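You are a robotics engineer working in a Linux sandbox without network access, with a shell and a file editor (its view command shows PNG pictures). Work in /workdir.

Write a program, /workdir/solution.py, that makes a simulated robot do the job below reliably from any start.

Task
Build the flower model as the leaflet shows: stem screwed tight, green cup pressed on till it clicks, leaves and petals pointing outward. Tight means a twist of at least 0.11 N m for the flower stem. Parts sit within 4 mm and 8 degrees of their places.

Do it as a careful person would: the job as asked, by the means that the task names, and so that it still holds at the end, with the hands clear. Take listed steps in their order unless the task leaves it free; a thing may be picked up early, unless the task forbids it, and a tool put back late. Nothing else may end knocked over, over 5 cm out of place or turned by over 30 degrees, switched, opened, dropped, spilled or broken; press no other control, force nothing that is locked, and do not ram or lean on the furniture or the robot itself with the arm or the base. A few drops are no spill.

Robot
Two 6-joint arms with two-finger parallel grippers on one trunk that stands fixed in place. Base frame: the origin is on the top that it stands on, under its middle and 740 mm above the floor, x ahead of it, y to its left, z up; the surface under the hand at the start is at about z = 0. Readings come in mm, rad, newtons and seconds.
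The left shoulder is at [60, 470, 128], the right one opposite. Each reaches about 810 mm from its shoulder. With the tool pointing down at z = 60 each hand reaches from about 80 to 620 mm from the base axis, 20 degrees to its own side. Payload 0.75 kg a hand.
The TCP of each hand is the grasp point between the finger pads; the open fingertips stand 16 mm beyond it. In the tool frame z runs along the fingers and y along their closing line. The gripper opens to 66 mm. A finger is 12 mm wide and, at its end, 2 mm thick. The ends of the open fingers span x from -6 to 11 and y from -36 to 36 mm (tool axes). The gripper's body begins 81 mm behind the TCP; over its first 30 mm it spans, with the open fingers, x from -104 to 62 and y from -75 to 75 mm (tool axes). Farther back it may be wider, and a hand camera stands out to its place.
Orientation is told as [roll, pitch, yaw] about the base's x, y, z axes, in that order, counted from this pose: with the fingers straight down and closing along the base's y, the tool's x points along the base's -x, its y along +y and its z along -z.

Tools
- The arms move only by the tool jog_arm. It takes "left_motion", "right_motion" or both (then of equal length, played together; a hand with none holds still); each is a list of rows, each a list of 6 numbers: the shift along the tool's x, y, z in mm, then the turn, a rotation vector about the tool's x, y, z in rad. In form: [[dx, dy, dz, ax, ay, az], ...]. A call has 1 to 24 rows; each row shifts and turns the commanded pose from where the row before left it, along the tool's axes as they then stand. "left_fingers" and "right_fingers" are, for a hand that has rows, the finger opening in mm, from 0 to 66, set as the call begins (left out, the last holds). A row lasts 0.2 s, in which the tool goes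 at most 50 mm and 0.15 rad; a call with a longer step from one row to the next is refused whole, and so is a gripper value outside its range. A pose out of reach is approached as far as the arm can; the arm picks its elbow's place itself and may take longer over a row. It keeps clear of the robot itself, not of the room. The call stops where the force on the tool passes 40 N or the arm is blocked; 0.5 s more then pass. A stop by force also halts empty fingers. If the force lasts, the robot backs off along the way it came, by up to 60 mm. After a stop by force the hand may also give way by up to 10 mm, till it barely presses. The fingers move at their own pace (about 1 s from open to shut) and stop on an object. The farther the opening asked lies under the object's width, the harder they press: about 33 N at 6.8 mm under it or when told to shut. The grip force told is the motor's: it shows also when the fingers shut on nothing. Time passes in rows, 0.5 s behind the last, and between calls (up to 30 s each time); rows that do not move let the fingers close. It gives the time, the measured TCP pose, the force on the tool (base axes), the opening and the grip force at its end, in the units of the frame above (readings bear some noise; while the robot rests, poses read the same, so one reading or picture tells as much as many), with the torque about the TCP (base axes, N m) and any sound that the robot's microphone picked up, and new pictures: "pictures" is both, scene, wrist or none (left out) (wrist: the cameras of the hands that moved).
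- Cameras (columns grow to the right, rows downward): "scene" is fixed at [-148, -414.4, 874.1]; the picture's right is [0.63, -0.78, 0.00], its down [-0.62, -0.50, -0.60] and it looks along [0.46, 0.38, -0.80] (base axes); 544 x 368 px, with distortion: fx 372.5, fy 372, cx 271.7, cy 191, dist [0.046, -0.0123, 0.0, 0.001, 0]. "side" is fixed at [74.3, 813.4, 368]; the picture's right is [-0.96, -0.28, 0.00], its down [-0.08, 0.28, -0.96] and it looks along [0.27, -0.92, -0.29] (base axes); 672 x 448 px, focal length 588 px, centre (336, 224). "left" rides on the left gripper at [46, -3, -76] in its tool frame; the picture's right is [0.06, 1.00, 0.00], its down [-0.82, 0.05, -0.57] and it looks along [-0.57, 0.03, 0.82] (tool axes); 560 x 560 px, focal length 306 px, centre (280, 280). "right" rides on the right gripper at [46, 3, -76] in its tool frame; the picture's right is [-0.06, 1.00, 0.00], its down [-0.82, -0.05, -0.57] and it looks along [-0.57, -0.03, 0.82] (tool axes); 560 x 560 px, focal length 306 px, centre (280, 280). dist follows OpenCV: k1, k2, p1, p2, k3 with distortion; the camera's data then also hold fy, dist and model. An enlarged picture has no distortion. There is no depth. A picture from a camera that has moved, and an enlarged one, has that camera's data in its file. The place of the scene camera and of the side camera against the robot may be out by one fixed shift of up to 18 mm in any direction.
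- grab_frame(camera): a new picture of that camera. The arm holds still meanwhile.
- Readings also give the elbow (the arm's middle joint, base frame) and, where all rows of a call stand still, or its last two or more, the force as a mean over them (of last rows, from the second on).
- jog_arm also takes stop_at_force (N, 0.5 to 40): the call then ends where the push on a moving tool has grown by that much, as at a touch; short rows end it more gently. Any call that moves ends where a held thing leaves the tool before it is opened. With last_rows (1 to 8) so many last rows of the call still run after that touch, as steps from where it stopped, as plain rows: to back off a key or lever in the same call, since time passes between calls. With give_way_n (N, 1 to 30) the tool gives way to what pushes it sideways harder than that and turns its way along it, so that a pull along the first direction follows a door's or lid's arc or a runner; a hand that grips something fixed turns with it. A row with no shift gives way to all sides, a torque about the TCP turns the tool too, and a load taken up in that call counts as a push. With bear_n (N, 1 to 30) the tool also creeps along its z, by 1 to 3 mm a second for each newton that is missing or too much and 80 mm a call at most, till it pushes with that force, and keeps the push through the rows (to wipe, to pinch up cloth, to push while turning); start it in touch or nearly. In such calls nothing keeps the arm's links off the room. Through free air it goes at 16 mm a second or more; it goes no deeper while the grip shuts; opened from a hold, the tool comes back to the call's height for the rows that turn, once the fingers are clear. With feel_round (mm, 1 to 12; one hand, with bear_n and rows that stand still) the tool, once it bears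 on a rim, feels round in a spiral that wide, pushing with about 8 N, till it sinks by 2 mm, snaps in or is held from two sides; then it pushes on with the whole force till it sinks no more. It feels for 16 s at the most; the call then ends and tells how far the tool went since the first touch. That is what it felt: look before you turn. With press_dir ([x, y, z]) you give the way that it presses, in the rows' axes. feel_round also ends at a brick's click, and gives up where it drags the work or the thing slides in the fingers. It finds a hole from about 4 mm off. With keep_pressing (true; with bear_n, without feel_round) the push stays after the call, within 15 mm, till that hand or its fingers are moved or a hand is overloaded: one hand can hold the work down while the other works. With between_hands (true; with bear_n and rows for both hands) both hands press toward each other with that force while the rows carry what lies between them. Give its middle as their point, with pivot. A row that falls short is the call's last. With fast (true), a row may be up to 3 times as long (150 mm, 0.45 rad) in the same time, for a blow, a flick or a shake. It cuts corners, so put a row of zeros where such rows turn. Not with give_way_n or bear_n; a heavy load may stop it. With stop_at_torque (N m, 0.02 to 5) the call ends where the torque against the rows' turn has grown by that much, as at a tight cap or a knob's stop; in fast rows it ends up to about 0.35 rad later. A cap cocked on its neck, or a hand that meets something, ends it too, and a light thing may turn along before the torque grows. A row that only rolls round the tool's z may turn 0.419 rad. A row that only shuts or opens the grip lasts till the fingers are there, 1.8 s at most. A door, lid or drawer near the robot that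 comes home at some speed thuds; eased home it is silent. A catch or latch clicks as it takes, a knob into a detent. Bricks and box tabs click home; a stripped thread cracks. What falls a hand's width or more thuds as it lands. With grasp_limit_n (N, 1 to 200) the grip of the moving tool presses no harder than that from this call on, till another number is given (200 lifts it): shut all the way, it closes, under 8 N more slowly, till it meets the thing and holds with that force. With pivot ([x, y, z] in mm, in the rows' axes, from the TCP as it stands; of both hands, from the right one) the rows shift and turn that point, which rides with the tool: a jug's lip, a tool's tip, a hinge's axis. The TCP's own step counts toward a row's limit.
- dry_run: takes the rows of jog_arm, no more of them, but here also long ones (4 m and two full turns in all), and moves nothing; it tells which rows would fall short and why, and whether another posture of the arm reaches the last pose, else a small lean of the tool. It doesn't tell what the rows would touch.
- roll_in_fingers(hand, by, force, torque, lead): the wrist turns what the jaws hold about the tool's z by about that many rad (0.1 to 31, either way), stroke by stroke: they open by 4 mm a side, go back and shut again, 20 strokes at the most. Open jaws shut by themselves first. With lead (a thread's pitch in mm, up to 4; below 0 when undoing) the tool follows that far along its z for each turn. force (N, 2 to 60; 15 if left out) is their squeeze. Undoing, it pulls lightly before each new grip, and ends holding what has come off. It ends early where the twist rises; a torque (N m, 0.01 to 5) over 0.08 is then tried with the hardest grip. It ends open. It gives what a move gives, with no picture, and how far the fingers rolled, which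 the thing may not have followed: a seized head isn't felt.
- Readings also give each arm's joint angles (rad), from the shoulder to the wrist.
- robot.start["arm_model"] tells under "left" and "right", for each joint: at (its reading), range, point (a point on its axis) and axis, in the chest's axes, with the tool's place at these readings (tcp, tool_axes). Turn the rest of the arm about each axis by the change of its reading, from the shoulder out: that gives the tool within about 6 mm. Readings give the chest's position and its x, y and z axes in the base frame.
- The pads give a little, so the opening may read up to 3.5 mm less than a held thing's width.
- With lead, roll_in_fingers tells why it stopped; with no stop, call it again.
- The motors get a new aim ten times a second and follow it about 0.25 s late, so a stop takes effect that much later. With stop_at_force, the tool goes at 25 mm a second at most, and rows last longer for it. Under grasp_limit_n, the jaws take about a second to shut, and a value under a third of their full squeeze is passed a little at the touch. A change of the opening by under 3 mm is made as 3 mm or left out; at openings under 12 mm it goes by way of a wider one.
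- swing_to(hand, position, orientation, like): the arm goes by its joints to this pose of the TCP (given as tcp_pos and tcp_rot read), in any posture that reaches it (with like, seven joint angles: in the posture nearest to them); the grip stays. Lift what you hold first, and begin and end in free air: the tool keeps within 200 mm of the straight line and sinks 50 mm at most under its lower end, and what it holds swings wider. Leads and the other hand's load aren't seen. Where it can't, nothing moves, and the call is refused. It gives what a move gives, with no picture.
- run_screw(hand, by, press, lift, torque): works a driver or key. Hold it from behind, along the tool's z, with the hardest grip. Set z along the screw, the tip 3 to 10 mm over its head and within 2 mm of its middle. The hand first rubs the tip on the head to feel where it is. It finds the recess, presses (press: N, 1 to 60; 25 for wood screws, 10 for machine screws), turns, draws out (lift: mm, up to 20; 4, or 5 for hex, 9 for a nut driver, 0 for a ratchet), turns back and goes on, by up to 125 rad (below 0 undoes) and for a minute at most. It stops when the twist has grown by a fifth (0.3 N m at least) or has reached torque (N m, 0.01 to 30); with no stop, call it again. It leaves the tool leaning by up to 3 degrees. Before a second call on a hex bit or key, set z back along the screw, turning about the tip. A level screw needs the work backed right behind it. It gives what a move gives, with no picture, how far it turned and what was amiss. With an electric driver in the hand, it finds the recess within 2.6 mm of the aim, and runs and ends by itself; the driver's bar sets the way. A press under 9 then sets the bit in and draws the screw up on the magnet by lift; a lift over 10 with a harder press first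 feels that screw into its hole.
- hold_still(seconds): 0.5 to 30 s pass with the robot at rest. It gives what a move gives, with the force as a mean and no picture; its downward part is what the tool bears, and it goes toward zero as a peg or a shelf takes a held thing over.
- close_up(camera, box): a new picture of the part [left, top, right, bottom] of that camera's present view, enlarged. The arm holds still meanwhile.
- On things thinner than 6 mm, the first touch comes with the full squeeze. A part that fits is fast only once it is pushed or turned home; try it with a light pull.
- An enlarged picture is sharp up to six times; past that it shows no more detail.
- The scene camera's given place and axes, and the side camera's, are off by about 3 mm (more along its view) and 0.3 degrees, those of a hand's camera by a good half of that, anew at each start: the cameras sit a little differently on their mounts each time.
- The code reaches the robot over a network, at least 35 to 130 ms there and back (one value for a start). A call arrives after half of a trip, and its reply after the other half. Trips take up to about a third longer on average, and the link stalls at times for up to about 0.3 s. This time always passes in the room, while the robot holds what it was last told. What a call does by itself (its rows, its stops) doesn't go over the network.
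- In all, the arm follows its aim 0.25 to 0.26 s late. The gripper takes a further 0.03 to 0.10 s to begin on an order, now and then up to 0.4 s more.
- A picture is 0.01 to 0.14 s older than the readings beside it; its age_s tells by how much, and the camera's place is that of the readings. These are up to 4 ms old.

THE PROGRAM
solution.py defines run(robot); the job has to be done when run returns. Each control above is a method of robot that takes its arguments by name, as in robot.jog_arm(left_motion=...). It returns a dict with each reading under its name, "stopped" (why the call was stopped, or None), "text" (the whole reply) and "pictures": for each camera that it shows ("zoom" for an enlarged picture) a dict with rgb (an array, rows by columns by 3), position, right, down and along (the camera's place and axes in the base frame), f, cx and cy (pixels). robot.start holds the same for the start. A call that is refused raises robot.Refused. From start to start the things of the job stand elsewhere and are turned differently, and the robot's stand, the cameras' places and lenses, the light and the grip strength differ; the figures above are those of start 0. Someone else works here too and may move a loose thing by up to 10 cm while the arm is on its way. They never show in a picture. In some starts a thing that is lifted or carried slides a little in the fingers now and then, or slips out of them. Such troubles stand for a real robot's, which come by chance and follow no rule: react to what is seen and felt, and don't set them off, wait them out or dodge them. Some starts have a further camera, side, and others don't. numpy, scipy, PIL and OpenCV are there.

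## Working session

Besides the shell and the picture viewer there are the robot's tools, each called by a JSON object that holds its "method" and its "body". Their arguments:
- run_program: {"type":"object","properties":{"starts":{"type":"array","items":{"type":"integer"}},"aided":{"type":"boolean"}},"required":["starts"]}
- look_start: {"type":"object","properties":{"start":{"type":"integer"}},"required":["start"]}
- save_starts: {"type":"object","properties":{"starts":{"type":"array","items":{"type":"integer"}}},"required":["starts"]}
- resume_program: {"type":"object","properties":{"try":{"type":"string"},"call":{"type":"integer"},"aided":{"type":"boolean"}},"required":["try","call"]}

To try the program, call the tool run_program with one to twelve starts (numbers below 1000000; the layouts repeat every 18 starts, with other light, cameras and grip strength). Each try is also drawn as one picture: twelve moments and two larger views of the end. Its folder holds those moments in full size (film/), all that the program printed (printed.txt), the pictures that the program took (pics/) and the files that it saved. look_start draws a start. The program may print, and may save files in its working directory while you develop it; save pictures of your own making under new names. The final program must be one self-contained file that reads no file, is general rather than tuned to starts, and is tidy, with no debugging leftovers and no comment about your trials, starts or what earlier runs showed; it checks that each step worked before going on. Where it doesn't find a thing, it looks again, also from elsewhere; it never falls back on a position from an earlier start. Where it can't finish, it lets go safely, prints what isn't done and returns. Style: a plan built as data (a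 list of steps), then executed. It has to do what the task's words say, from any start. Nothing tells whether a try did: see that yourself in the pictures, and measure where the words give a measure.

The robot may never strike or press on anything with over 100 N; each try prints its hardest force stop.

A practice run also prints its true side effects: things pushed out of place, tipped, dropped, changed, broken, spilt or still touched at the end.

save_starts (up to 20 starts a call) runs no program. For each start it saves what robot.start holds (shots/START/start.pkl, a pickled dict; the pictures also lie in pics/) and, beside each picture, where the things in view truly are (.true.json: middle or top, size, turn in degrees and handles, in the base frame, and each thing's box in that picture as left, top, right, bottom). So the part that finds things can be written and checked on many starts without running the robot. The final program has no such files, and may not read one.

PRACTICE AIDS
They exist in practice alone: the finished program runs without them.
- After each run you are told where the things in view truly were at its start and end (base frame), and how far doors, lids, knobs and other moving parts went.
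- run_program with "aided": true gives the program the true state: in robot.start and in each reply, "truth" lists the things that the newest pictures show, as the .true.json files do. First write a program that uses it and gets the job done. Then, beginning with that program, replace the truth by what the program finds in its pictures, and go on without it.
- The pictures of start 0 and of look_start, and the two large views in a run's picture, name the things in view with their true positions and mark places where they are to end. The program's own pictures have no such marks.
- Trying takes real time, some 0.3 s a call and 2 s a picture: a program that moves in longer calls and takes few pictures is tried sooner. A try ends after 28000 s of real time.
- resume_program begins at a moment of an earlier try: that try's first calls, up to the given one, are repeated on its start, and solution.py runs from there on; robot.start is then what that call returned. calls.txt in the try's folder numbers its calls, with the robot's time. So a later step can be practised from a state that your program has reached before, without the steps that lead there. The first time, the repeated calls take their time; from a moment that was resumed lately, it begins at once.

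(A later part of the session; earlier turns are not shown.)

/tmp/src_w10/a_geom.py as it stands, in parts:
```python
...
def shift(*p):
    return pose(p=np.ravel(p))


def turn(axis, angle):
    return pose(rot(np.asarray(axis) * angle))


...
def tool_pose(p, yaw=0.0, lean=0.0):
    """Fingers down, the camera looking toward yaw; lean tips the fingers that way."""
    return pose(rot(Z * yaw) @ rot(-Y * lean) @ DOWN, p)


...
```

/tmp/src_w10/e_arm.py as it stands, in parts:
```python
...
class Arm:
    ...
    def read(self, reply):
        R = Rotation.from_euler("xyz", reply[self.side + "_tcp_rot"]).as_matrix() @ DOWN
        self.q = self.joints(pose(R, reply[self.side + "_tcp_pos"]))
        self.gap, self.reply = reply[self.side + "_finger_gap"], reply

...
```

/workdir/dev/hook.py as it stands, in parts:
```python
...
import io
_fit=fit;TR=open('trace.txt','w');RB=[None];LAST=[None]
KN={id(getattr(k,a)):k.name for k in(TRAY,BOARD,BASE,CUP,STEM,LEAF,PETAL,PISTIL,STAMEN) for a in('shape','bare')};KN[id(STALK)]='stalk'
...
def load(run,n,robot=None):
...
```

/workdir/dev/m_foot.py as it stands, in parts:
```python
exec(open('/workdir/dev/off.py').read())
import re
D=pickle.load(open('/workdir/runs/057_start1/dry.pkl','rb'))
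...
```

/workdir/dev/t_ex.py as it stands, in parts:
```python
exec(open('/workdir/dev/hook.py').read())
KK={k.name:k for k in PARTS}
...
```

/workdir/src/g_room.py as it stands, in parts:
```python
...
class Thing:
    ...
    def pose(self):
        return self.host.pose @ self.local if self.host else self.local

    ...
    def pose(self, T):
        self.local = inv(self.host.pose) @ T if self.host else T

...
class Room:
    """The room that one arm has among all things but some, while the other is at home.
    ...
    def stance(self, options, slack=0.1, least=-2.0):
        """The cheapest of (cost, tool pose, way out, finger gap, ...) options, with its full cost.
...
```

```bash
cd /workdir && cat > dev/m_tilt.py <<'E'
import glob,re,sys
for f in sorted(glob.glob('/workdir/runs/0[7-9]*/trace.txt')):
    if f.split('/')[-2][:3]<(sys.argv[1] if len(sys.argv)>1 else '074'): continue
    t=open(f).read()
    if 'STATE press the cup' not in t or 'STATE check the flower' not in t: continue
    t=t[t.index('STATE set the cup') if 'STATE set the cup' in t else 0:]
    a,b=t.split('STATE press the cup')
    first=re.findall(r'fit spot cup .*tilt ([\d.]+)',a)[-1:]
    print(f.split('/')[-2],first,' '.join(re.findall(r'fit spot cup .*tilt ([\d.]+)',b)))
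E
python3 dev/m_tilt.py; cat src/e_arm.py
```

```text
074_start53 ['0.6'] 0.6 0.4 0.5 0.8 3.5 3.3 2.9 1.2 3.1 2.9 2.0 3.2 4.3 4.8 3.8 3.8 3.8 3.5
074_start56 ['0.5'] 0.5 0.9 1.1 1.1 0.9 0.6 0.9 0.2 0.6 0.8 0.7 0.5
074_start57 ['0.1'] 0.4 0.7 0.7 0.8 0.8 3.8 3.0 3.1 2.8 2.5 0.8 1.3 1.4 0.4 0.8
074_start58 ['0.3'] 0.3 0.2 0.7 4.5 4.2 2.0 2.2 1.8 1.2 2.1 1.5 0.8 1.1 1.3
074_start59 ['0.3'] 0.2 0.2 0.5 0.6 0.6 0.7 0.8 0.6 0.6 0.3 0.3 0.2
074_start60 ['0.2'] 0.4 0.7 1.0 0.8 0.9 0.7 0.8 0.4 0.6 1.2 2.0 0.6 0.9
074_start62 ['2.3'] 2.3 2.4 1.2 1.6 1.0 1.3 2.6 2.1 3.1 2.6 1.0 1.2
074_start65 ['0.5'] 0.5 0.9 0.9 0.8 0.7 0.8 0.7 0.4 1.0 0.5 0.7 0.9 0.9
074_start66 ['0.1'] 0.2 0.1 0.2 0.3 1.1 0.8 0.7 0.9 0.6 0.8 1.9 1.8
074_start68 ['1.6'] 1.7 0.7 1.4 1.2 0.5 0.5 1.8 0.9 0.8 1.5 1.2 1.2
081_start106 ['0.6'] 0.8 0.3 0.5 0.8 0.1 0.2 0.5 0.4 0.7 0.2 0.3 3.8 3.6
081_start108 ['2.1'] 1.9 1.2 2.0 1.5 1.4 0.7 1.1 0.7 0.8 0.6 0.6 0.6
084_start110 ['0.1'] 0.1 0.3 3.7 4.0 3.8 3.9 4.0 3.9 4.0 4.1 3.5 3.6 3.3 1.8 1.7 1.9 2.7 1.7 2.2 2.0 2.0 2.9
084_start111 ['0.3'] 0.2 0.7 0.2 0.3 0.8 1.1 1.2 0.8 0.8 0.4 1.1 0.9
084_start112 ['0.6'] 0.6 0.6 0.9 0.0 0.7 0.1 1.4 0.5 0.7 0.1 0.5 0.3
084_start113 ['1.5'] 1.7 4.7 4.0 3.4 3.4 2.8 1.9 2.7 1.0 0.6 1.2 1.2 0.8
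084_start114 ['0.3'] 0.2 0.2 0.4 0.2 1.6 1.5 1.6 0.8 2.1 2.2 1.7 1.7 2.0
084_start115 ['1.7'] 1.7 1.2 1.6 1.5 1.1 0.9 1.2 1.0 1.1 0.7 0.3 0.6 0.7 2.5 2.8 2.9 2.6 2.6 2.7 2.5 2.7
084_start116 ['0.4'] 0.4 2.5 3.1 2.7 1.2 0.5 1.9 2.1 1.7 1.3 1.5 0.9 1.1
084_start117 ['0.8'] 0.8 0.8 0.5 0.5 0.4 1.3 1.2 0.8 1.0 0.5 0.8 0.8
084_start124 ['1.0'] 1.0 0.3 0.5 0.5 0.4 0.6 1.1 0.7 0.1 0.6 0.6 0.7
084_start126 ['0.4'] 0.4 0.1 0.6 0.4 0.3 0.7 1.0 0.5 0.4 0.2 0.4 0.7
085_start130 ['0.1'] 0.5 0.3 1.0 0.8 0.7 0.6 1.0 0.9 0.9 0.8 0.8 0.9
085_start131 ['0.4'] 0.5 0.4 0.5 0.7 0.5 0.2 0.9 0.5 0.3 0.4 0.3 0.5
085_start132 ['2.2'] 2.2 1.6 0.5 1.0 0.1 0.2 0.3 0.2 0.6 0.8 1.0 2.0
085_start133 ['0.4'] 0.4 0.3 0.5 0.4 0.5 0.9 1.8 1.5 1.5 1.9 1.8 2.1 2.6 3.4 3.8 4.0 4.0 3.9 3.7
085_start134 ['0.1'] 0.2 0.2 0.0 0.3 0.4 1.3 1.3 0.7 0.5 2.1 1.2 1.1 1.2 1.5
085_start135 ['0.7'] 0.8 1.0 1.0 0.8 3.3 3.2 3.6 1.7 2.0 1.4 2.7 1.0 1.3 1.8
085_start136 ['2.6'] 2.6 2.4 1.5 2.2 1.4 2.0 1.8 1.5 1.7 1.5 1.7 1.5
085_start137 ['0.9'] 0.8 0.6 0.5 0.5 0.6 0.6 0.3 0.4 0.3 0.4 0.7 0.6
085_start138 ['0.8'] 0.9 1.0 0.9 1.1 0.8 0.8 0.2 0.0 0.3 0.6 0.7 0.7 0.7 0.7 0.7 0.7
085_start139 ['0.6'] 0.7 0.9 0.3 0.3 0.3 0.5 0.8 0.6 0.3 0.4 0.8 0.7 0.6


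# ----------------------------------------------------------------------------
# Arms. Joints: waist, shoulder, elbow, forearm roll, wrist pitch, wrist roll.
# ----------------------------------------------------------------------------
LOWEST = np.array([-2.9, -1.5, 0.38, -2.6, 0.25, -2.9])
HIGHEST = np.array([2.9, 1.38, 2.8, 2.6, 2.15, 2.9])
STIFFNESS = np.array([300, 300, 300, 30, 30, 10]) * 1000.0


def about_y(angle):
    c, s = math.cos(angle), math.sin(angle)
    return np.array([[c, 0, s], [0, 1, 0], [-s, 0, c]])


def about_z(angle):
    c, s = math.cos(angle), math.sin(angle)
    return np.array([[c, -s, 0], [s, c, 0], [0, 0, 1]])


def loads(q):
    """Rough gravity moments on shoulder, elbow and wrist."""
    return np.array([math.sin(q[1]) + 0.83 * math.sin(q[1] + q[2]), math.sin(q[1] + q[2]),
                     math.sin(q[1] + q[2] + q[4])])


def lags(q):
    """How far each joint's command has to lead it when it moves down, and when it moves up."""
    shoulder, _, wrist = loads(q)
    return (np.array([-0.18, -1.38 * shoulder, -0.78, -0.21, -0.32 - 0.25 * wrist, -0.22]) * DEG,
            np.array([0.18, 0.35 - 0.52 * shoulder, 0.11, 0.21, 0.16 - 0.25 * wrist, 0.22]) * DEG)


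class Arm:
    """Poses are those of the true tool. errors holds what has been learnt about the readings."""

    def __init__(self, robot, side):
        self.robot, self.side = robot, side
        model = robot.start["arm_model"][side]
        points = np.array(model["point"])
        self.shoulder = points[1] + robot.start["chest position"]
        self.links = norm(points[3] - points[1]), norm(points[5] - points[3]), norm(model["tcp"] - points[5])
        self.errors = np.zeros(9)
        self.read(robot.start)
        self.aim = self.q + np.mean(lags(self.q), axis=0)
        eye = robot.start["pictures"][side]
        self.mount = inv(self.frames(self.q)[2]) @ eye_of(eye)
        self.gains, self.push, self.clicked = np.ones(3), 0.0, False

    def read(self, reply):
        R = Rotation.from_euler("xyz", reply[self.side + "_tcp_rot"]).as_matrix() @ DOWN
        self.q = self.joints(pose(R, reply[self.side + "_tcp_pos"]))
        self.gap, self.reply = reply[self.side + "_finger_gap"], reply

    def frames(self, q):
        """Elbow, wrist and tool for these joint angles."""
        waist = about_z(q[0])
        forearm = waist @ about_y(q[1] + q[2])
        elbow = self.shoulder + self.links[0] * (waist @ about_y(q[1]))[:, 2]
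        wrist = elbow + self.links[1] * forearm[:, 2]
        R = forearm @ about_z(q[3]) @ about_y(q[4]) @ about_z(q[5])
        return elbow, wrist, pose(R, wrist + self.links[2] * R[:, 2])

    def joints(self, T):
        upper, fore, hand = self.links
        wrist = T[:3, 3] - hand * T[:3, 2] - self.shoulder
        out, span = math.hypot(*wrist[:2]), norm(wrist)
        bend = math.acos(max(-1, min(1, (span ** 2 - upper ** 2 - fore ** 2) / (2 * upper * fore))))
        lift = math.atan2(out, wrist[2]) - math.atan2(fore * math.sin(bend), upper + fore * math.cos(bend))
        R = (about_z(heading(wrist)) @ about_y(lift + bend)).T @ T[:3, :3]
        return np.array([heading(wrist), lift, bend, math.atan2(R[1, 2], R[0, 2]),
                         math.acos(max(-1, min(1, R[2, 2]))), math.atan2(R[2, 1], -R[2, 0])])

    def deviation(self, q, errors):
        off = errors[:6].copy()
        off[[1, 2, 4]] += errors[6:] * loads(q)
        return off

    def tool(self, q, errors=None):
        return self.frames(q + self.deviation(q, self.errors if errors is None else errors))[2]

    @property
    def pose(self):
        return self.tool(self.q)

    @property
    def eye(self):
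        return self.pose @ self.mount

    def solve(self, T):
        """The readings at which the tool truly is at T."""
        q = self.joints(T)
        return q - self.deviation(q - self.deviation(q, self.errors), self.errors)

    def room(self, q):
        """How far (rad) these joint angles keep from their limits."""
        return min(np.min(q - LOWEST), np.min(HIGHEST - q))

    def call(self, control, **arguments):
        reply = getattr(self.robot, control)(**arguments)
        self.read(reply)
        self.clicked |= any(sound in str(reply.get("heard")) for sound in ("snap", "click"))
        return reply

    def rows(self, aims, pace):
        """Pairs of a joint command and the row that leads to it. pace is the share of the full speed."""
        rows = []
        for last, aim in zip([self.aim] + aims, aims):
            pieces, excess = 1, 2
            while excess > 1:
                steps = np.linspace(last, aim, pieces + 1)
                tools = [self.frames(q)[2] for q in steps]
                gaps = [gap_between(A, B) for A, B in zip(tools, tools[1:])]
                excess = max(np.abs(aim - last).max() / pieces / 0.2,
                             *(max(norm(gap[:3]) / 48 / pace, norm(gap[3:]) / 0.145 / pace ** 0.5) for gap in gaps))
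                pieces = math.ceil(pieces * excess)
            rows += zip(steps[1:], (gap.tolist() for gap in gaps))
        return rows

    def jog(self, rows, fingers=None, **options):
        if fingers is not None:
            options[self.side + "_fingers"] = float(np.clip(fingers, 0, 66))
        return self.call("jog_arm", **{self.side + "_motion": rows}, **options)

    def bend(self, force, at):
        """How far the joints' commands have to lead for a point of the tool to push with this force."""
        spot = lambda q: put(self.frames(q)[2], at)
        return np.array([spot(self.q + d) - spot(self.q) for d in np.eye(6) * 1e-4]) @ force / 1e-4 / STIFFNESS

    def follow(self, path, fingers=None, free=True, push=0.0, pace=1.0):
        """Go through these readings, leading each joint by its lag. Tells whether nothing stopped the arm."""
        anchor, aim, way, aims = self.q, self.aim - self.push, np.zeros(6), []
        for k, q in enumerate(path):
            moving = np.abs(q - anchor) > 0.05 * DEG
            way, anchor = np.where(moving, np.sign(q - anchor), way), np.where(moving, q, anchor)
            down, up = lags(q)
            aim = np.where(way == 0, aim, anchor + np.where(way > 0, up, down))
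            aims.append(aim + self.push + (push - self.push) * min(1, (k + 1) / min(len(path), 3)))
        rows, self.push = self.rows(aims, pace), push
        for k in range(0, len(rows), 24):
            reply = self.jog([row for _, row in rows[k:k + 24]], fingers)
            self.aim, fingers = rows[k:k + 24][-1][0], None
            if reply["stopped"]:
                self.aim, self.push = self.q, 0.0
                return False
        if free and not np.any(push):
            down, up = lags(self.q)
            likely = np.where(way == 0, np.clip(self.aim, self.q + down, self.q + up),
                              self.q + np.where(way > 0, up, down))
            self.aim = self.aim + 0.7 * (likely - self.aim)
        return True

    def line(self, A, B, step=20.0):
        gap = gap_between(A, B)
        count = int(max(norm(gap[:3]), 330 * norm(gap[3:])) / step) + 1
        return [self.solve(blend(A, B, k / count)) for k in range(1, count + 1)]

    def move(self, T, step=20.0, **options):
        return self.follow(self.line(self.pose, T, step), **options)

    def settle(self, T, within=1.0, tries=3):
        for _ in range(tries):
            gap = gap_between(self.pose, T)
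            if norm(gap[:3]) < within and norm(gap[3:]) < within * 0.8 * DEG:
                break
            self.move(T)

    def bear(self, point, pushes):
        """Push down with a point of the tool by each (pose, force) in turn, and yield after each.
        The point is steered over its place in that pose."""
        aside, drift, level = np.zeros(3), np.zeros(3), math.inf
        for T, force in pushes:
            aside -= 0.4 * drift * [1, 1, 0]
            level = min(level, put(self.pose, point)[2] - 1)
            lower = shift(0, 0, level - put(T, point)[2]) @ T
            if not self.move(lower, 2, free=False, push=self.bend(aside - Z * force, point)):
                return
            drift = put(self.pose, point) - put(T, point)
            tr("   bear", force, aside.round(1), drift.round(1), self.reply[self.side + "_ft_force"], self.reply.get("heard"))
            yield force

    def twist(self, readings=1):
        """The mean of some readings of the torque about the upright, the last move's first."""
        replies = [self.reply] + [self.jog([[0] * 6]) for _ in range(readings - 1)]
        return np.mean([reply[self.side + "_moment"][2] for reply in replies])

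    def fingers(self, gap, **options):
        return self.jog([[0] * 6], gap, **options)

    def picture(self, data):
        screens = [(finger_shape(self.gap), self.pose)]
        return Picture(data, self.eye, self.gains, screens)

    def look(self, points=None, margin=12.0):
        """A picture by the hand's camera; enlarged round these points, if any are given."""
        if points is None:
            return self.picture(self.robot.grab_frame(camera=self.side)["pictures"][self.side])
        lens = self.robot.start["pictures"][self.side]
        size = lens["rgb"].shape[0]
        local = put(inv(self.eye), np.reshape(points, (-1, 3)))
        depth = np.maximum(local[:, 2:], 20)
        uv = np.clip([lens["cx"], lens["cy"]] + lens["f"] * local[:, :2] / depth, 0, size)
        side = int(np.clip(np.ptp(uv, axis=0).max() + 2 * margin * lens["f"] / np.median(depth), size / 6, size))
        left, top = np.clip((uv.min(0) + uv.max(0) - side) / 2, 0, size - side).astype(int).tolist()
        reply = self.robot.close_up(camera=self.side, box=[left, top, left + side, top + side])
        return self.picture(reply["pictures"]["zoom"])

    def learn_camera(self, data):
        """The grey fingers show the camera's colour cast, and where it sits against them."""
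        picture, T = self.picture(data), self.pose
        pixels = picture.rgb[~grown(~picture.cover(picture.screens), 12)]
        low, high = np.percentile(pixels.mean(1), [25, 70])
        grey = pixels[(pixels.mean(1) >= low) & (pixels.mean(1) <= high)].mean(0)
        self.gains = self.gains * np.clip(grey.mean() / grey * [0.985, 0.99, 1.025], 0.8, 1.25)
        picture = Picture(data, self.eye, self.gains)
        found = fit([picture], finger_shape(self.gap), T, 5, belief(T, 1.8, 0.15 * DEG, about=self.mount[:3, 3]))
        if found.score > 0.3:
            self.mount = inv(found.pose) @ self.eye


def eye_of(data):
    U, _, V = np.linalg.svd(np.array([data["right"], data["down"], data["along"]]).T)
    return pose(U @ V, data["position"])


class Bearings:
    """A Kalman filter over both arms' reading errors and the poses of the base and the cup."""

    def __init__(self, arms):
        self.arms, self.marks = arms, []
        self.spread = np.diag(np.r_[np.tile([1.2] * 6 + [0.5] * 3, 2) * DEG, np.ones(12)] ** 2)

    def block(self, kind):
        return slice(18, 24) if kind is BASE else slice(24, 30)

    def loosen(self, thing, shifts, turns):
        """The thing may have moved by about this much (mm, degrees). The cup rocks about its foot."""
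        k, foot = self.block(thing.kind), -Z * (CUP_FOOT - 6) * (thing.kind is CUP)
        self.spread[k, k] += np.linalg.inv(belief(np.eye(4), shifts, np.array(turns) * DEG, about=foot))

    def mark(self, thing, shifts, turns):
        k = self.block(thing.kind)
        self.marks.append(thing)
        self.spread[k], self.spread[:, k] = 0, 0
        self.loosen(thing, shifts, turns)

    def unmark(self, thing):
        self.marks = [mark for mark in self.marks if mark is not thing]

    def sight(self, arm, thing, found):
        seen = inv(arm.eye) @ found.pose
        H, first = np.zeros((6, 30)), 9 * self.arms.index(arm)
        H[:, self.block(thing.kind)] = np.eye(6)
        for k, nudge in enumerate(np.eye(9) * 1e-4):
            H[:, first + k] = -gap_between(found.pose, arm.tool(arm.q, arm.errors + nudge) @ arm.mount @ seen) / 1e-4
        noise = (np.linalg.inv(found.information)
                 + np.linalg.inv(belief(found.pose, 0.35, 0.12 * DEG, about=(inv(seen))[:3, 3])))
        miss = gap_between(thing.pose, found.pose)
        weight = np.linalg.inv(H @ self.spread @ H.T + noise)
        gain = self.spread @ H.T @ weight
        change = gain @ miss
        self.spread = self.spread - gain @ H @ self.spread
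        self.spread = (self.spread + self.spread.T) / 2
        for k, each in enumerate(self.arms):
            each.errors = each.errors + change[9 * k:9 * k + 9]
        for mark in self.marks:
            mark.pose = mark.pose @ step_of(change[self.block(mark.kind)])
        return miss @ weight @ miss
```

```bash
cd /workdir && cat src/g_room.py; sed -n 1,98p src/a_geom.py | grep -A3 "^def " | grep -v "^--" | head -120
```

```text
# ----------------------------------------------------------------------------
# The table: what stands where, and how much room it leaves the hands.
# ----------------------------------------------------------------------------
class Setback(Exception):
    """A step did not go as planned."""


class Thing:
    """Its pose is counted from its host's (a hand or another thing), if it has one.
    fast: screwed or clicked home. tries: the tool's poses in which taking or seating it has failed.
    width, gripped: its width and the pads' height on it when it was taken. hints: unconfirmed poses in the hand."""

    def __init__(self, kind, T):
        self.kind, self.local = kind, T
        self.host, self.seat, self.fast, self.tries = None, None, False, []
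        self.width, self.gripped, self.hints = 0.0, 0.0, []

    @property
    def pose(self):
        return self.host.pose @ self.local if self.host else self.local

    @pose.setter
    def pose(self, T):
        self.local = inv(self.host.pose) @ T if self.host else T

    @property
    def middle(self):
        return put(self.pose, self.kind.shape.middle)

    @property
    def upright(self):
        return self.pose[2, 2] > math.cos(9 * DEG)

    def attach(self, host):
        T, self.host = self.pose, host
        self.pose = T


@lru_cache(None)
def hand_hull(gap, solid=False):
    """Corners, planes and the index of each convex piece's first plane. solid: with the room between the fingers."""
    pieces = list(finger_shape(gap).points.reshape(4, 10, 3)[::2, :8].reshape(1 if solid else 2, -1, 3))
    for back, front, half, far, near in ((-30, 26, min(gap / 2 + 42, 75), -82, -60), (-24, 24, 75, -112, -81),
                                         (20, 64, 22, -125, -74), (-109, 30, 42, -160, -100),
                                         (-42, 42, 42, -230, -111)):
        pieces.append(np.array([[x, y, z] for x in (back, front) for y in (-half, half) for z in (far, near)]))
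    planes = [np.unique(ConvexHull(piece).equations.round(4), axis=0) for piece in pieces]
    return np.vstack(pieces), np.vstack(planes), np.cumsum([0] + [len(p) for p in planes[:-1]])


# A view is counted from the left shoulder and mirrored for the right: bearing, distance, height, camera's way, lean.
HOME = (5, 300, 330, -90, -5)


def view_pose(arm, view):
    bearing, distance, height, way, lean = view
    side = np.sign(arm.shoulder[1])
    place = arm.shoulder * [1, 1, 0] + rot(Z * side * bearing * DEG) @ X * distance + Z * height
    return tool_pose(place, side * (bearing + way) * DEG, lean * DEG)


def fixtures(arms):
    """Points on the camera's pole and on the arms' feet."""
    posts = [lathe([(50, 0), (50, 50), (30, 90), (40, 400)], "blank")]
    posts += [moved(shift(*arm.shoulder[:2], 0), lathe([(105, 0), (105, 15), (75, 25), (75, 175)], "blank"))
              for arm in arms]
    return Shape(*posts).cloud(15.0)


def foot_room(arm, T):
    """About how much nearer to the arm's foot the robot lets the hand come."""
    spots = put(T, [[-6, 0, -44], [-95, 0, -99], [-4, 0, -102]]) - arm.shoulder * [1, 1, 0]
    out, up = np.hypot(spots[:, 0], spots[:, 1]) - 130, spots[:, 2] - 68
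    return np.min(np.hypot(np.maximum(out, 0), np.maximum(up, 0)) - [32, 15, 64])


class Table:
    """edge: the y of its right edge, behind which a wall stands. It is no nearer than the arm's foot allows."""

    def __init__(self, arms):
        self.arms, self.things, self.fixtures = arms, [], fixtures(arms)
        self.edge = arms[1].shoulder[1] - 75

    def find_edge(self, pictures):
        """The edge is where the wood ends."""
        x, y = np.meshgrid(np.arange(180, 520, 8.0), np.arange(self.edge, -800, -4))
        votes = np.zeros(x.shape)
        for picture in pictures:
            points = np.stack([x, y, 0 * x], -1)
            uv = picture.pixels(points)
            shown = picture.inside(uv, 1) & (put(inv(picture.eye), points)[..., 2] < 650)
            column, row = uv[shown].astype(int).T
            votes[shown] += (picture.mask("wood")[row, column] - 0.4) * ~picture.cover(picture.screens)[row, column]
        self.edge = y[np.argmax(np.cumsum(votes.sum(1))), 0]

    def wall_room(self, arm, T, corners):
        """How far the hand and the elbow keep from the wall."""
        if arm is self.arms[0]:
            return math.inf
        waist, lift = arm.joints(T)[:2]
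        elbow = arm.shoulder[1] + min(305 * math.sin(lift - back) * math.sin(waist) for back in (0, 0.2))
        return min(elbow - 72 * abs(math.cos(waist)) - 10, corners[:, 1].min() - 3) - (self.edge - 38)

    def all(self, *kinds):
        return [thing for thing in self.things if thing.kind in kinds]

    def one(self, kind):
        return next(iter(self.all(kind)), None)

    def loose(self, *kinds):
        return [thing for thing in self.all(*kinds) if thing.seat is None and thing.host not in self.arms]

    def seated(self, *kinds):
        return [thing for thing in self.all(*kinds) if thing.seat is not None]

    def held(self, arm):
        return next((thing for thing in self.things if thing.host is arm), None)

    def shapes(self, *without):
        return [(thing.kind.shape, thing.pose) for thing in self.things
                if thing not in without and thing.kind not in (TRAY, BOARD)]

    def floor(self, points):
        """The height of the tray or the table under these points."""
        tray = self.one(TRAY)
        if tray is None:
            return TRAY_TOP / 2
        return TRAY_TOP * np.all(np.abs(put(inv(tray.pose), points)[..., :2]) < TRAY_HALF + 8, axis=-1)

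    def floors(self, picture, pixel):
        """The heights at which a thing at this pixel may lie: on the tray or table, on the base or on the cup."""
        tops = [thing.pose[:3, 3] for thing in self.all(BASE, CUP)]
        return [self.floor(picture.on_level(pixel, 30))] + [
            top[2] for top in tops if norm(picture.on_level(pixel, top[2] + 10) - top) < 90]


class Room:
    """The room that one arm has among all things but some, while the other is at home.
    Where those seem to lie under the floor, the floor is taken to be that much lower."""

    def __init__(self, table, arm, *without):
        self.table, self.arm = table, arm
        other = table.arms[1 - table.arms.index(arm)]
        self.points = np.vstack([put(thing.pose, thing.kind.cloud) for thing in table.things
                                 if thing not in without and thing.host is not arm]
                                + [table.fixtures, put(view_pose(other, HOME), hand_hull(66)[0])])
        self.tree = cKDTree(self.points)
        feet = [min(put(thing.pose, thing.kind.shape.points), key=lambda point: point[2]) for thing in without]
        self.sunk = max([0.0] + [table.floor(foot) - foot[2] for foot in feet])

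    def hand(self, T, gap, solid=False):
        corners, planes, firsts = hand_hull(round(gap), solid)
        corners = put(T, corners)
        least = min(np.min(corners[:, 2] - self.table.floor(corners)) + self.sunk, foot_room(self.arm, T),
                    self.table.wall_room(self.arm, T, corners))
        near = self.points[self.tree.query_ball_point(put(T, [-15, 0, -105]), 175)]
        if len(near):
            heights = planes[:, :3] @ put(inv(T), near).T + planes[:, 3:]
            least = min(least, np.maximum.reduceat(heights, firsts).min())
        return least

    def part(self, kind, T):
        points = put(T, kind.cloud[::2])
        return min(self.tree.query(points, distance_upper_bound=40)[0].min() - 1.5,
                   np.min(points[:, 2] - self.table.floor(points)))

    def forearm(self, q):
        """The clearance of a tube that ends in a flat housing."""
        elbow, wrist, T = self.arm.frames(q)
        spine = np.linspace((elbow + wrist) / 2, wrist, 6)
        across = np.outer([0, 0, 16, 16, 16, 12], unit(np.cross(wrist - elbow, T[:3, 2])))
        return self.tree.query(np.vstack([spine + across, spine - across]), distance_upper_bound=80)[0].min() - 29

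    def whole(self, q, gap):
        """The clearance of the forearm, the hand and what it holds."""
        T, held = self.arm.tool(q), self.table.held(self.arm)
        return min(self.forearm(q), self.hand(T, gap), self.part(held.kind, T @ held.local) if held else 99)

    def way_out(self, q, gap):
        """Small steps from these readings into the open, upward where that will do, and the clearance there."""
        arm, T, best = self.arm, self.arm.tool(q), ([q], self.whole(q, gap))
        queue, met = [(0.0, (0, 0, 0), *best)], set()
        while queue and best[1] < OPEN and len(met) < 250:
            _, cell, path, clear = heapq.heappop(queue)
            best = (path, clear) if clear > min(best[1] + 1, OPEN) else best
            for way in WAYS_OUT if clear < OPEN else ():
                goal = tuple(np.add(cell, way))
                q = arm.solve(shift(goal) @ T)
                if goal in met or arm.room(q) < min(0.02, arm.room(path[-1])):
                    continue
                met.add(goal)
                there = self.whole(q, gap)
                if there > min(clear, 8) - 0.3:
                    heapq.heappush(queue, (0.3 * len(path) - there - 0.2 * goal[2], goal, path + [q], there))
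                if there > clear + 6.5:
                    break
        return best

    def route(self, goal, gap, spare):
        """A clear path of readings to a goal that has spare mm of room: straight, over the top, or else round about."""
        arm, there = self.arm, self.whole(goal, gap)
        if there < spare:
            raise Setback("there is no room for the hand")
        if self.clear([arm.q, goal], gap, max(min(OPEN, self.whole(arm.q, gap), there) - 1.5, 2)):
            return [goal]
        (leave, first), (enter, last) = self.way_out(arm.q, gap), self.way_out(goal, gap)
        least = max(min(OPEN, first, last) - 3, 3)
        for height in (0, 110, 160, 210, 260, 310):
            rise, fall = (np.clip(arm.line(T, shift(0, 0, max(0, height - T[2, 3])) @ T, 40), LOWEST + 0.03, HIGHEST - 0.03)
                          for T in (arm.tool(leave[-1]), arm.tool(enter[-1])))
            across = [*rise, *fall[::-1]] if height else []
            if self.clear([leave[-1], *across, enter[-1]], gap, least):
                return leave[1:] + across + enter[::-1]
        for share in (1, 0.5, 0.2):
            across = self.roam(leave[-1], enter[-1], gap, least * share)
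            if across is not None:
                return leave[1:] + across + enter[::-1]
        raise Setback("there is no clear way for the arm")

    def reach(self, start, goal, gap, least):
        """How far the joints can go from start toward goal with least mm of room."""
        steps = np.linspace(start, goal, int(np.abs((goal - start) * SWEEPS).sum() / 20) + 2)
        return next((last for last, q in zip(steps, steps[1:]) if self.whole(q, gap) < least), goal)

    def clear(self, path, gap, least):
        return all(self.reach(last, q, gap, least) is q for last, q in zip(path, path[1:]))

    def roam(self, start, goal, gap, least):
        """Two trees of paths grow toward the same random readings till they meet. Gives the way between, or None."""
        chance, trees = np.random.default_rng(0), ([[start]], [[goal]])
        for k in range(250):
            target = start + chance.uniform() * (goal - start) + chance.normal(size=6) * ROAMING * (1 + k / 80)
            target = np.clip(target, LOWEST + 0.03, HIGHEST - 0.03)
            for tree in trees:
                path = min(tree, key=lambda each: norm((each[-1] - target) * SWEEPS))
                tree.append(path + [self.reach(path[-1], target, gap, least)])
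            if all(tree[-1][-1] is target for tree in trees):
                path = trees[0][-1] + trees[1][-1][-2::-1]
                for n in range(len(path) - 2, 0, -1):
                    if self.clear([path[n - 1], path[n + 1]], gap, least):
                        del path[n]
                return path[1:-1]
        return None

    def stance(self, options, slack=0.1, least=-2.0):
        """The cheapest of (cost, tool pose, way out, finger gap, ...) options, with its full cost.
        The joints keep slack rad from their limits. Grazing a thing, down to least mm, is the last resort."""
        rated, best = [], (math.inf, None)
        for option in options:
            cost, T, out = option[:3]
            cost += strain(self.arm, T, slack)
            if cost < math.inf:
                rated.append((cost + strain(self.arm, shift(out) @ T, slack - 0.06), option))
        for cost, option in sorted(rated, key=lambda pair: pair[0]):
            if cost >= best[0]:
                break
            _, T, out, gap = option[:4]
            for share in (0, 0.5, 1):
                U = shift(out * share) @ T
                clear = min(self.hand(U, gap, True), self.forearm(self.arm.joints(U))) if cost < best[0] else -99
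                cost += math.inf if clear < least else (max(0, 9 + 6 * share - clear) / 7) ** 2 + 4 * max(0, 2 - clear)
            if cost < best[0]:
                best = cost, option
        return best


def strain(arm, T, least):
    """What it costs to bring the joints so near their limits."""
    q = arm.solve(T)
    slack = arm.room(q)
    return math.inf if slack < least else (max(0, 0.35 - slack) / 0.25) ** 2 + 0.05 * q[3] ** 2 + 0.01 * q[5] ** 2


OPEN = 24.0
SWEEPS = np.array([500, 400, 300, 150, 200, 100])
WAYS_OUT = [(x, y, z) for z in (8, 0) for x in (0, 6, -6) for y in (0, 6, -6) if x or y or z]
ROAMING = np.array([0.15, 0.15, 0.15, 0.06, 0.1, 0.15])
def rot(vector):
    return cv2.Rodrigues(np.asarray(vector, float))[0]


def rotvec(R):
    return Rotation.from_matrix(R[:3, :3]).as_rotvec()


def pose(R=np.eye(3), p=(0, 0, 0)):
    T = np.eye(4)
    T[:3, :3], T[:3, 3] = R, p
    return T
def shift(*p):
    return pose(p=np.ravel(p))


def turn(axis, angle):
    return pose(rot(np.asarray(axis) * angle))


def inv(T):
    return pose(T[:3, :3].T, -T[:3, :3].T @ T[:3, 3])


def put(T, points):
    return np.asarray(points, float) @ T[:3, :3].T + T[:3, 3]


def step_of(d):
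    """The pose that six numbers (shift, rotation vector) stand for."""
    return pose(rot(d[3:]), d[:3])

def gap_between(A, B):
    """B as seen from A, as six numbers."""
    D = inv(A) @ B
    return np.r_[D[:3, 3], rotvec(D)]
def blend(A, B, share):
    return A @ step_of(gap_between(A, B) * share)


def norm(v):
    return float(np.linalg.norm(v))


def unit(v):
    return np.asarray(v, float) / max(norm(v), 1e-9)


def wrap(angle, period=2 * math.pi):
    return (angle + period / 2) % period - period / 2


def heading(v):
    return math.atan2(v[1], v[0])


def angle_between(a, b):
    return math.atan2(norm(np.cross(a, b)), float(np.dot(a, b)))


def swing(a, b):
    """The smallest rotation that takes direction a to direction b."""
    axis = np.cross(a, b)
    if norm(axis) < 1e-9:
def tool_pose(p, yaw=0.0, lean=0.0):
    """Fingers down, the camera looking toward yaw; lean tips the fingers that way."""
    return pose(rot(Z * yaw) @ rot(-Y * lean) @ DOWN, p)

def ramp(x, low, high):
    return np.clip((x - low) / (high - low), 0, 1)
```

```bash
cd /workdir && cat src/i_survey.py; sed -n 70,120p dev/hook.py
```

```text
# ----------------------------------------------------------------------------
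# Looking round: where the arms truly are, and where the things are.
# ----------------------------------------------------------------------------
VIEWS = (HOME, (-65, 330, 320, -90, 10), (-55, 340, 320, 0, 5), (-25, 330, 330, 70, 0), (-85, 280, 330, 100, -10))
FURTHER_VIEWS = ((-60, 400, 250, 0, 10), (-20, 380, 250, 0, 5), (-45, 300, 260, 160, -15), (-100, 330, 280, -60, 0),
                 (20, 330, 280, 90, 0), (-75, 420, 260, -90, 0), (-35, 420, 260, 90, 0))
CLOSE_LOOKS = ((0, 15), (90, 0), (-90, 0), (160, -20), (0, -5))
PARTS = (STEM, LEAF, CUP, PETAL, PISTIL, STAMEN)


def gaze(arm, point, distance, way, lean):
    """A pose from which the hand's camera sees the point just over the fingers."""
    outward = unit((point - arm.shoulder) * [1, 1, 0])
    T = tool_pose([0, 0, 0], heading(outward) + way * DEG, lean * DEG)
    eye = T @ arm.mount
    T[:3, 3] = point - eye[:3, :3] @ unit([0, -0.42, 1]) * distance - eye[:3, 3]
    return next((U for back in range(0, 90, 10) for U in [shift(-outward * back) @ T]
                 if arm.room(arm.solve(U)) > 0.05), None)


def nearest_turn(kind, T, like):
    """The pose that looks the same as T and is turned most like the other."""
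    return max((T @ spin for spin in kind.spins), key=lambda U: np.sum(U[:3, :3] * like[:3, :3]))


class Scout:
    def __init__(self, robot):
        self.arms = [Arm(robot, side) for side in ("left", "right")]
        self.table, self.bearings = Table(self.arms), Bearings(self.arms)

    def go(self, arm, T, fingers=None, spare=-4.0):
        """Take the arm to T through free air, with the other arm at home."""
        other = self.arms[arm is self.arms[0]]
        home = view_pose(other, HOME)
        away = norm(other.pose[:3, 3] - home[:3, 3]) > 60
        for each, goal, gap, least in [(other, home, None, -99)] * away + [(arm, T, fingers, spare)]:
            q = each.solve(goal)
            if each.room(q) < -0.05:
                raise Setback("a place is out of reach")
            path = Room(self.table, each).route(np.clip(q, LOWEST, HIGHEST), max(each.gap, gap or 0), least)
            if not each.follow(path, gap, pace=0.38 if self.table.held(each) else 1):
                raise Setback(f"the {each.side} arm was stopped: {each.reply['stopped']}")

    def try_going(self, arm, T):
        """Go to a pose for looking, if there is ample room. Tells whether the arm is there."""
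        try:
            if T is not None:
                self.go(arm, T, spare=12)
            return T is not None
        except Setback:
            return False

    def spot(self, arm, thing, slack=5.0, picture=None):
        """Fit a thing, which may be out by slack mm, in an enlarged picture. Gives the fit, or None."""
        kind, T = thing.kind, thing.pose
        level = kind is BASE or thing.upright
        shape = kind.bare if level and (kind is not PISTIL or thing.seat is not None) else kind.shape
        picture = picture or arm.look(put(T, shape.points), 7 + slack)
        stem = [stem for stem in self.table.seated(STEM) if kind is BASE and stem.fast]
        shape = STALK if stem else shape
        others, tilt = self.table.shapes(thing, *stem), (0.15 * slack + (1.5 if level else 8)) * DEG
        prior = belief(T, (slack + 2, slack + 2, slack), (tilt, tilt, 8 * DEG), np.eye(4), shape.middle)
        best = fit([picture], shape, T, slack, prior, others)
        starts = [shift(rot(Z * angle * DEG) @ X * 1.5 * slack) @ T for angle in range(0, 360, 60)]
        starts += [T @ turn(Z, angle * DEG) for angle in (8, -8, 18, -18, 30, -30) if kind.period]
        starts += [T @ shift(0, 0, z) for z in (6, 12) if thing.seat is not None and not thing.fast]
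        enough = 0.4 if T[2, 2] < -0.5 else 0.65  # a blade on its back is taken from its shady end
        for start in starts:
            if best.score > enough:
                break
            best = max(best, fit([picture], shape, start, slack, prior, others), key=lambda found: found.score)
        return best if best.score > 0.77 * enough and best.seen >= 25 else None

    def sight(self, arm, thing, slack=5.0, picture=None):
        """Look at a thing and note where it is. The base and the cup also show how the arm's readings err."""
        found = self.spot(arm, thing, slack, picture)
        if found and thing in self.bearings.marks:
            if np.linalg.inv(found.information)[5, 5] > DEG ** 2:
                return False
            self.bearings.sight(arm, thing, found)
        elif found:
            thing.pose = found.pose
        return found is not None

    def landmarks(self, arm, picture):
        """Look for the base and the cup while the arm's readings are still rough."""
        for kind, found in discover(picture, [BASE, CUP], [], lambda pixel: [TRAY_TOP], False):
            if found.score < 0.6 or found.pose[2, 2] < 0.97:
                continue
            thing, seen = self.table.one(kind), Thing(kind, found.pose)
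            found = self.spot(arm, seen, 8)
            if not found:
                continue
            if thing is None:
                height = TRAY_TOP + (BASE_THICK if kind is BASE else CUP_FOOT)
                thing = Thing(kind, shift(*found.pose[:2, 3], height) @ turn(Z, heading(found.pose[:3, 0])))
                self.table.things.append(thing)
                self.bearings.mark(thing, (40, 40, 0.3), (0.15, 0.15, 6))
            self.bearings.sight(arm, thing, found._replace(pose=nearest_turn(kind, found.pose, thing.pose)))
            return

    def get_bearings(self):
        """Learn the cameras' and the arms' errors from the base and the cup, seen from several sides."""
        for arm in self.arms:
            arm.follow([arm.solve(view_pose(arm, HOME))], 66)
        for arm in self.arms:
            for k, view in enumerate(VIEWS[1:] + FURTHER_VIEWS):
                if k >= 2 and self.table.one(BASE) and arm.errors.any():
                    break
                self.go(arm, view_pose(arm, view))
                data = arm.robot.grab_frame(camera=arm.side)["pictures"][arm.side]
                if k == 0:
                    arm.learn_camera(data)
                self.landmarks(arm, arm.picture(data))
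            for thing in list(self.bearings.marks):
                for way, lean in CLOSE_LOOKS[:5 if thing.kind is BASE else 3]:
                    if (norm(thing.middle - arm.shoulder) < (700 if thing.kind is BASE else 620)
                            and self.try_going(arm, gaze(arm, thing.pose[:3, 3], 270, way, lean))):
                        self.sight(arm, thing, 12)
        if not self.table.one(BASE):
            raise Setback("the base is nowhere to be seen")

    def scan(self, arm):
        """Take a wide picture: forget the loose things that have gone, and add those that are new."""
        picture, table, known = arm.look(), self.table, []
        for thing in table.all(BASE, *PARTS):
            shape, T = thing.kind.shape, thing.pose
            if thing.host is not arm and picture.inside(picture.pixels(thing.middle), -60):
                found = fit([picture], thing.kind.bare, T, 7, belief(T, 6, 2 * DEG, about=shape.middle),
                            table.shapes(thing), 60)
                if found.score > 0.45:
                    T = found.pose
                elif (thing in table.loose(*PARTS) and found.score < 0.25 and self.in_sight(picture, thing)
                      and not self.sight(arm, thing, 8)):
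                    self.forget(thing)
                    continue
            known.append((shape, T))
        for kind, found in discover(picture, self.missing(), known, lambda pixel: table.floors(picture, pixel)):
            twin = any(norm(put(other.pose - found.pose, kind.patch.middle)) < 13 for other in table.all(kind))
            if kind in self.missing() and not twin:
                self.adopt(arm, Thing(kind, found.pose))
        return picture

    def adopt(self, arm, thing):
        """Add a new thing, if an enlarged picture bears it out. Only that tells a blade's face from its back."""
        kind, table = thing.kind, self.table
        picture = arm.look(put(thing.pose, kind.shape.points), 12)
        fits = list(filter(None, [self.spot(arm, thing, picture=picture)]))
        if kind in (LEAF, PETAL) and not any(found.score > 0.85 for found in fits):
            fits += [found for _, found in discover(picture, [kind], table.shapes(), lambda pixel: table.floors(picture, pixel))
                     if norm(put(found.pose, kind.shape.middle) - thing.middle) < 30]
        best = max(fits, key=lambda found: found.score, default=None)
        if best and best.score > 0.62:
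            thing.pose = best.pose
            table.things.append(thing)

    def in_sight(self, picture, thing):
        """Whether the picture would show most of the thing."""
        whole = outline(picture, thing.kind.bare, thing.pose, None, 60)
        screen = joined([picture.triangles(*item) for item in picture.screens + self.table.shapes(thing)])
        shown = outline(picture, thing.kind.bare, thing.pose, screen, 60)
        return bool(shown and picture.inside(picture.pixels(thing.middle), 30) and len(shown.uv) > 0.6 * len(whole.uv)
                    and norm(thing.middle - picture.eye[:3, 3]) < 480)

    def forget(self, thing):
        self.table.things.remove(thing)
        self.bearings.unmark(thing)

    def missing(self):
        return [kind for kind in PARTS if len(self.table.all(kind)) < kind.count]

    def find_furniture(self, kind, pictures, starts):
        best = None
        for T in starts:
            prior = belief(T, (60, 60, 0.5), np.array([0.1, 0.1, 5]) * DEG)
            found = fit(pictures, kind.shape, T, 30, prior, self.table.shapes(), 120, finest=4)
            if best is None or found.score > best.score:
                best = found
            if best.score > 0.6:
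                break
        if best.score > 0.25:
            self.table.things.append(Thing(kind, best.pose))

    def survey(self):
        pictures = []
        for arm in self.arms[::-1]:
            for view in VIEWS[1:] + VIEWS[:1]:
                if self.try_going(arm, view_pose(arm, view)):
                    pictures.append(self.scan(arm))
        self.table.find_edge(pictures)
        tr("EDGE", self.table.edge)
        x, y, _ = self.table.one(BASE).middle
        self.find_furniture(TRAY, pictures, [shift(x + dx, y + dy, TRAY_TOP) for dy in (60, 20, 100, -20, -60)
                                             for dx in (30, 75, -15)])
        x = (self.table.one(TRAY) or self.table.one(BASE)).middle[0]
        self.find_furniture(BOARD, pictures, [shift(x + dx, dy, 0) for dx in (200, 245)
                                              for dy in (0, 50, -50, 100, -100, 150, -150)])

    def look_again(self):
        for arm in self.arms:
            for view in VIEWS[1:]:
                if self.try_going(arm, view_pose(arm, view)):
                    self.scan(arm)

    def find_again(self, thing):
        """The base, or the cup on it, is not where it was: look round for it."""
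        kind, last, base = thing.kind, thing.pose, self.table.one(BASE)
        floor, stand = last[2, 3] + kind.shape.points[:, 2].min(), base.pose
        level = lambda T: shift(*T[:2, 3], 0) @ turn(Z, heading(T[:3, 0]))
        for arm in sorted(self.arms, key=lambda each: self.table.held(each) is not None):
            looks = [(0 * X, 300, 0, 45), *((0 * X, 340, *look) for look in CLOSE_LOOKS[:3]),
                     *((aside * 150, 300, 0, 15) for aside in (X, Y, -X, -Y))]
            for aside, *look in looks:
                if not self.try_going(arm, gaze(arm, last[:3, 3] + aside, *look)):
                    continue
                for _, found in discover(arm.look(), [kind], [], lambda pixel: [floor]):
                    base.pose = level(nearest_turn(kind, found.pose, last)) @ inv(level(last)) @ stand
                    self.bearings.loosen(thing, (10, 10, 0.3), (0.15, 0.15, 5))
                    if self.sight(arm, thing, 8):
                        return
                    base.pose = stand

    def search(self, kind, near=None):
        """Look for a loose part of this kind: round a place and on the flower first, then everywhere."""
        looks, places = [], [] if near is None else [(near * [1, 1, 0], 330)]
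        for place, distance in places + [(cup.middle, 260) for cup in self.table.seated(CUP)]:
            arm = min(self.arms, key=lambda each: norm(each.shoulder - place))
            looks += [(arm, gaze(arm, place, distance, way, lean)) for way, lean in CLOSE_LOOKS[:4]]
        side = near if near is not None else Y * (1 if kind is PETAL else -1)
        looks += [(arm, view_pose(arm, view)) for views in (VIEWS, FURTHER_VIEWS)
                  for arm in sorted(self.arms, key=lambda each: norm(each.shoulder - side)) for view in views]
        for arm, T in looks:
            if kind not in self.missing():
                break
            if self.try_going(arm, T):
                self.scan(arm)
def whole(robot,attempts=4):
    global ATTEMPTS
    ATTEMPTS=attempts;RB[0]=Logged(robot);_run(RB[0])

def tr_examine(picture,thing,arm):
    pickle.dump(dict(rgb=picture.rgb.astype(np.float16),f=picture.f,c=picture.centre,eye=picture.eye,tool=arm.pose,gap=arm.gap,local=thing.local,kind=thing.kind.name,width=thing.width),open(f'ex{RB[0].n:04d}.pkl','wb'))
def fake_move(robot,run,n,first,last,dx,dy,yaw):
    """as go_on, but the base is believed to be elsewhere"""
    global ATTEMPTS
    ATTEMPTS=6;b=load(run,n,robot);base=b.table.one(BASE)
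    base.pose=shift(dx,dy,0)@base.pose@turn(Z,yaw*DEG)
    names=[s.name for s in PLAN];k=[i for i,x in enumerate(names) if first in x][0]
    def f():
        for s in PLAN[k:k+last]:
            if not carry_out(b,s): break
    guarded(b,f)
def drops(robot,names):
    """dev test: a carried part of each of these kinds is let fall once, on its way"""
    todo=list(names);rng=np.random.default_rng(startno());_go=Scout.go
    def go(self,arm,T,fingers=None,spare=-4.0):
        th=self.table.held(arm)
        if th and th.kind.name in todo and norm(T[:3,3]-arm.pose[:3,3])>100:
            todo.remove(th.kind.name);_f=arm.follow
            def follow(path,*a,**k):
                del arm.follow
                pts=np.vstack([np.linspace(p,q,8)[1:] for p,q in zip([arm.q]+list(path),path)])
                d=np.cumsum([norm(arm.tool(q)[:3,3]-arm.tool(p)[:3,3]) for p,q in zip([arm.q]+list(pts),pts)])
                n=max(1,int(np.searchsorted(d,d[-1]*rng.uniform(0.15,1.0))));_f(list(pts[:n]),*a,**k)
                arm.fingers(arm.gap+22);arm.jog([[0]*6]*2);arm.fingers(0);tr('DROPPED',th.kind.name,th.middle.round())
                arm.reply['stopped']='the held thing left the tool';return False
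            arm.follow=follow
        return _go(self,arm,T,fingers,spare)
    Scout.go=go;whole(robot,8)
def spin_base(robot,run,n):
    b=load(run,n,robot);base=b.table.one(BASE);arm=min(b.arms,key=lambda e:norm(e.shoulder-base.middle))
    at=lambda roll,z=85:tool_pose(base.pose[:3,3]+z*Z,heading(base.middle-arm.shoulder)-roll)
    beside=lambda:at(0,105)@shift(55,0,0)
    b.go(arm,beside(),34);b.steer(arm,at(0),10);arm.follow([arm.solve(at(-1))]);arm.settle(at(-1),0.7);arm.fingers(0,grasp_limit_n=200)
    for roll in np.linspace(-1,0.5,11)[1:]:
        arm.follow([arm.solve(at(roll,92))]);print(round(roll,2),round(arm.twist(3),3),arm.reply[arm.side+'_ft_force'][2])
    arm.move(at(0.5,84),2);arm.fingers(34);b.steer(arm,beside(),12)
```

```bash
cd /workdir && cat > dev/t_level.py <<'E'
exec(open('/workdir/dev/hook.py').read().replace("open('trace.txt','w')","open('/dev/null','w')"))
import time
for run in sys.argv[1:]:
    t=open(f'/workdir/runs/{run}/trace.txt').read();n=int(re.findall(r'(\d+) STATE put in stamen 5',t)[-1]) if 'import re' else 0
    b=load(run,n);cup=b.table.one(CUP);t0=time.time();s=''
    edge=TIPS+4*X
    for k in range(10):
        p=put(cup.pose@turn(Z,36*k*DEG),[62,0,0] if k%2 else [51,0,19])
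        res=[]
        for arm in b.arms:
            c,o=Room(b.table,arm).stance(((lean/35)**2,tool_pose(p+10*Z,yaw*DEG,lean*DEG)@shift(-edge),Z*30,0,lean,yaw) for lean in range(4,50,8) for yaw in range(0,360,20))
            res.append((c,arm.side[0],o and o[4]))
        c=min(res,key=lambda r:r[0]);s+=f" {'C' if k%2 else 'b'}{c[0]:.1f}{c[1]}{c[2]}"
    print(run,s,'%.1fs'%(time.time()-t0))
E
sed -i '1a import re' dev/t_level.py; python3 dev/t_level.py 085_start13{0,2,3,4,5,6,8,9} 084_start110 084_start115 084_start126
```

```text
085_start130  b0.9r28 C1.6l36 b0.2l12 C0.3l4 b0.1l12 C0.8r20 b0.1r12 C0.7r20 b0.2r12 C1.7r36 0.9s
085_start132  b0.0l4 C0.1l4 b0.0l4 C0.1l4 b0.0l4 C0.5r4 b0.1r4 C0.4r4 b0.1r12 C1.7l28 1.0s
085_start133  b0.2r12 C0.7l20 b0.1l12 C0.1l12 b0.1l12 C0.4r4 b0.2r12 C1.2r28 b0.7r20 C0.3r4 0.9s
085_start134  b0.3l12 C0.4l4 b0.1l12 C0.5l4 b0.3r12 C0.9r20 b0.2r12 C1.4r28 b1.2r36 C1.9l36 0.8s
085_start135  b0.0l4 C0.1l4 b0.1l4 C1.2l4 b0.1l4 C1.2l4 b0.0l4 C0.4l4 b0.1l4 C0.2l4 0.7s
085_start136  b1.0l28 C1.4l36 b0.3l12 C0.5l4 b0.1l12 C1.7l28 b0.3r20 C0.9r20 b0.4r20 C2.6r36 0.9s
085_start138  b0.1l12 C0.1l4 b0.0l4 C0.5l20 b0.0l4 C2.0l36 b0.0r4 C0.8r20 b0.1r4 C0.4r4 1.2s
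085_start139  b0.0l4 C0.2l4 b0.0l4 C0.5l4 b0.0l4 C0.2l4 b0.2l12 C0.8r20 b0.1l12 C0.0l4 0.8s
084_start110  b0.0l4 C0.1l4 b0.1l4 C1.4l4 b0.1l4 C0.7l4 b0.0l4 C0.9l4 b0.1l12 C0.2l4 0.8s
084_start115  b0.2r12 C0.8l20 b0.1l12 C0.2l12 b0.1l12 C0.3r4 b0.2r4 C1.4r28 b0.1r4 C0.2r4 0.9s
084_start126  b0.9l28 C1.0l28 b0.2l12 C0.6l20 b0.3r12 C0.3r4 b0.2r12 C0.6r4 b0.4r20 C2.1r36 0.8s
```

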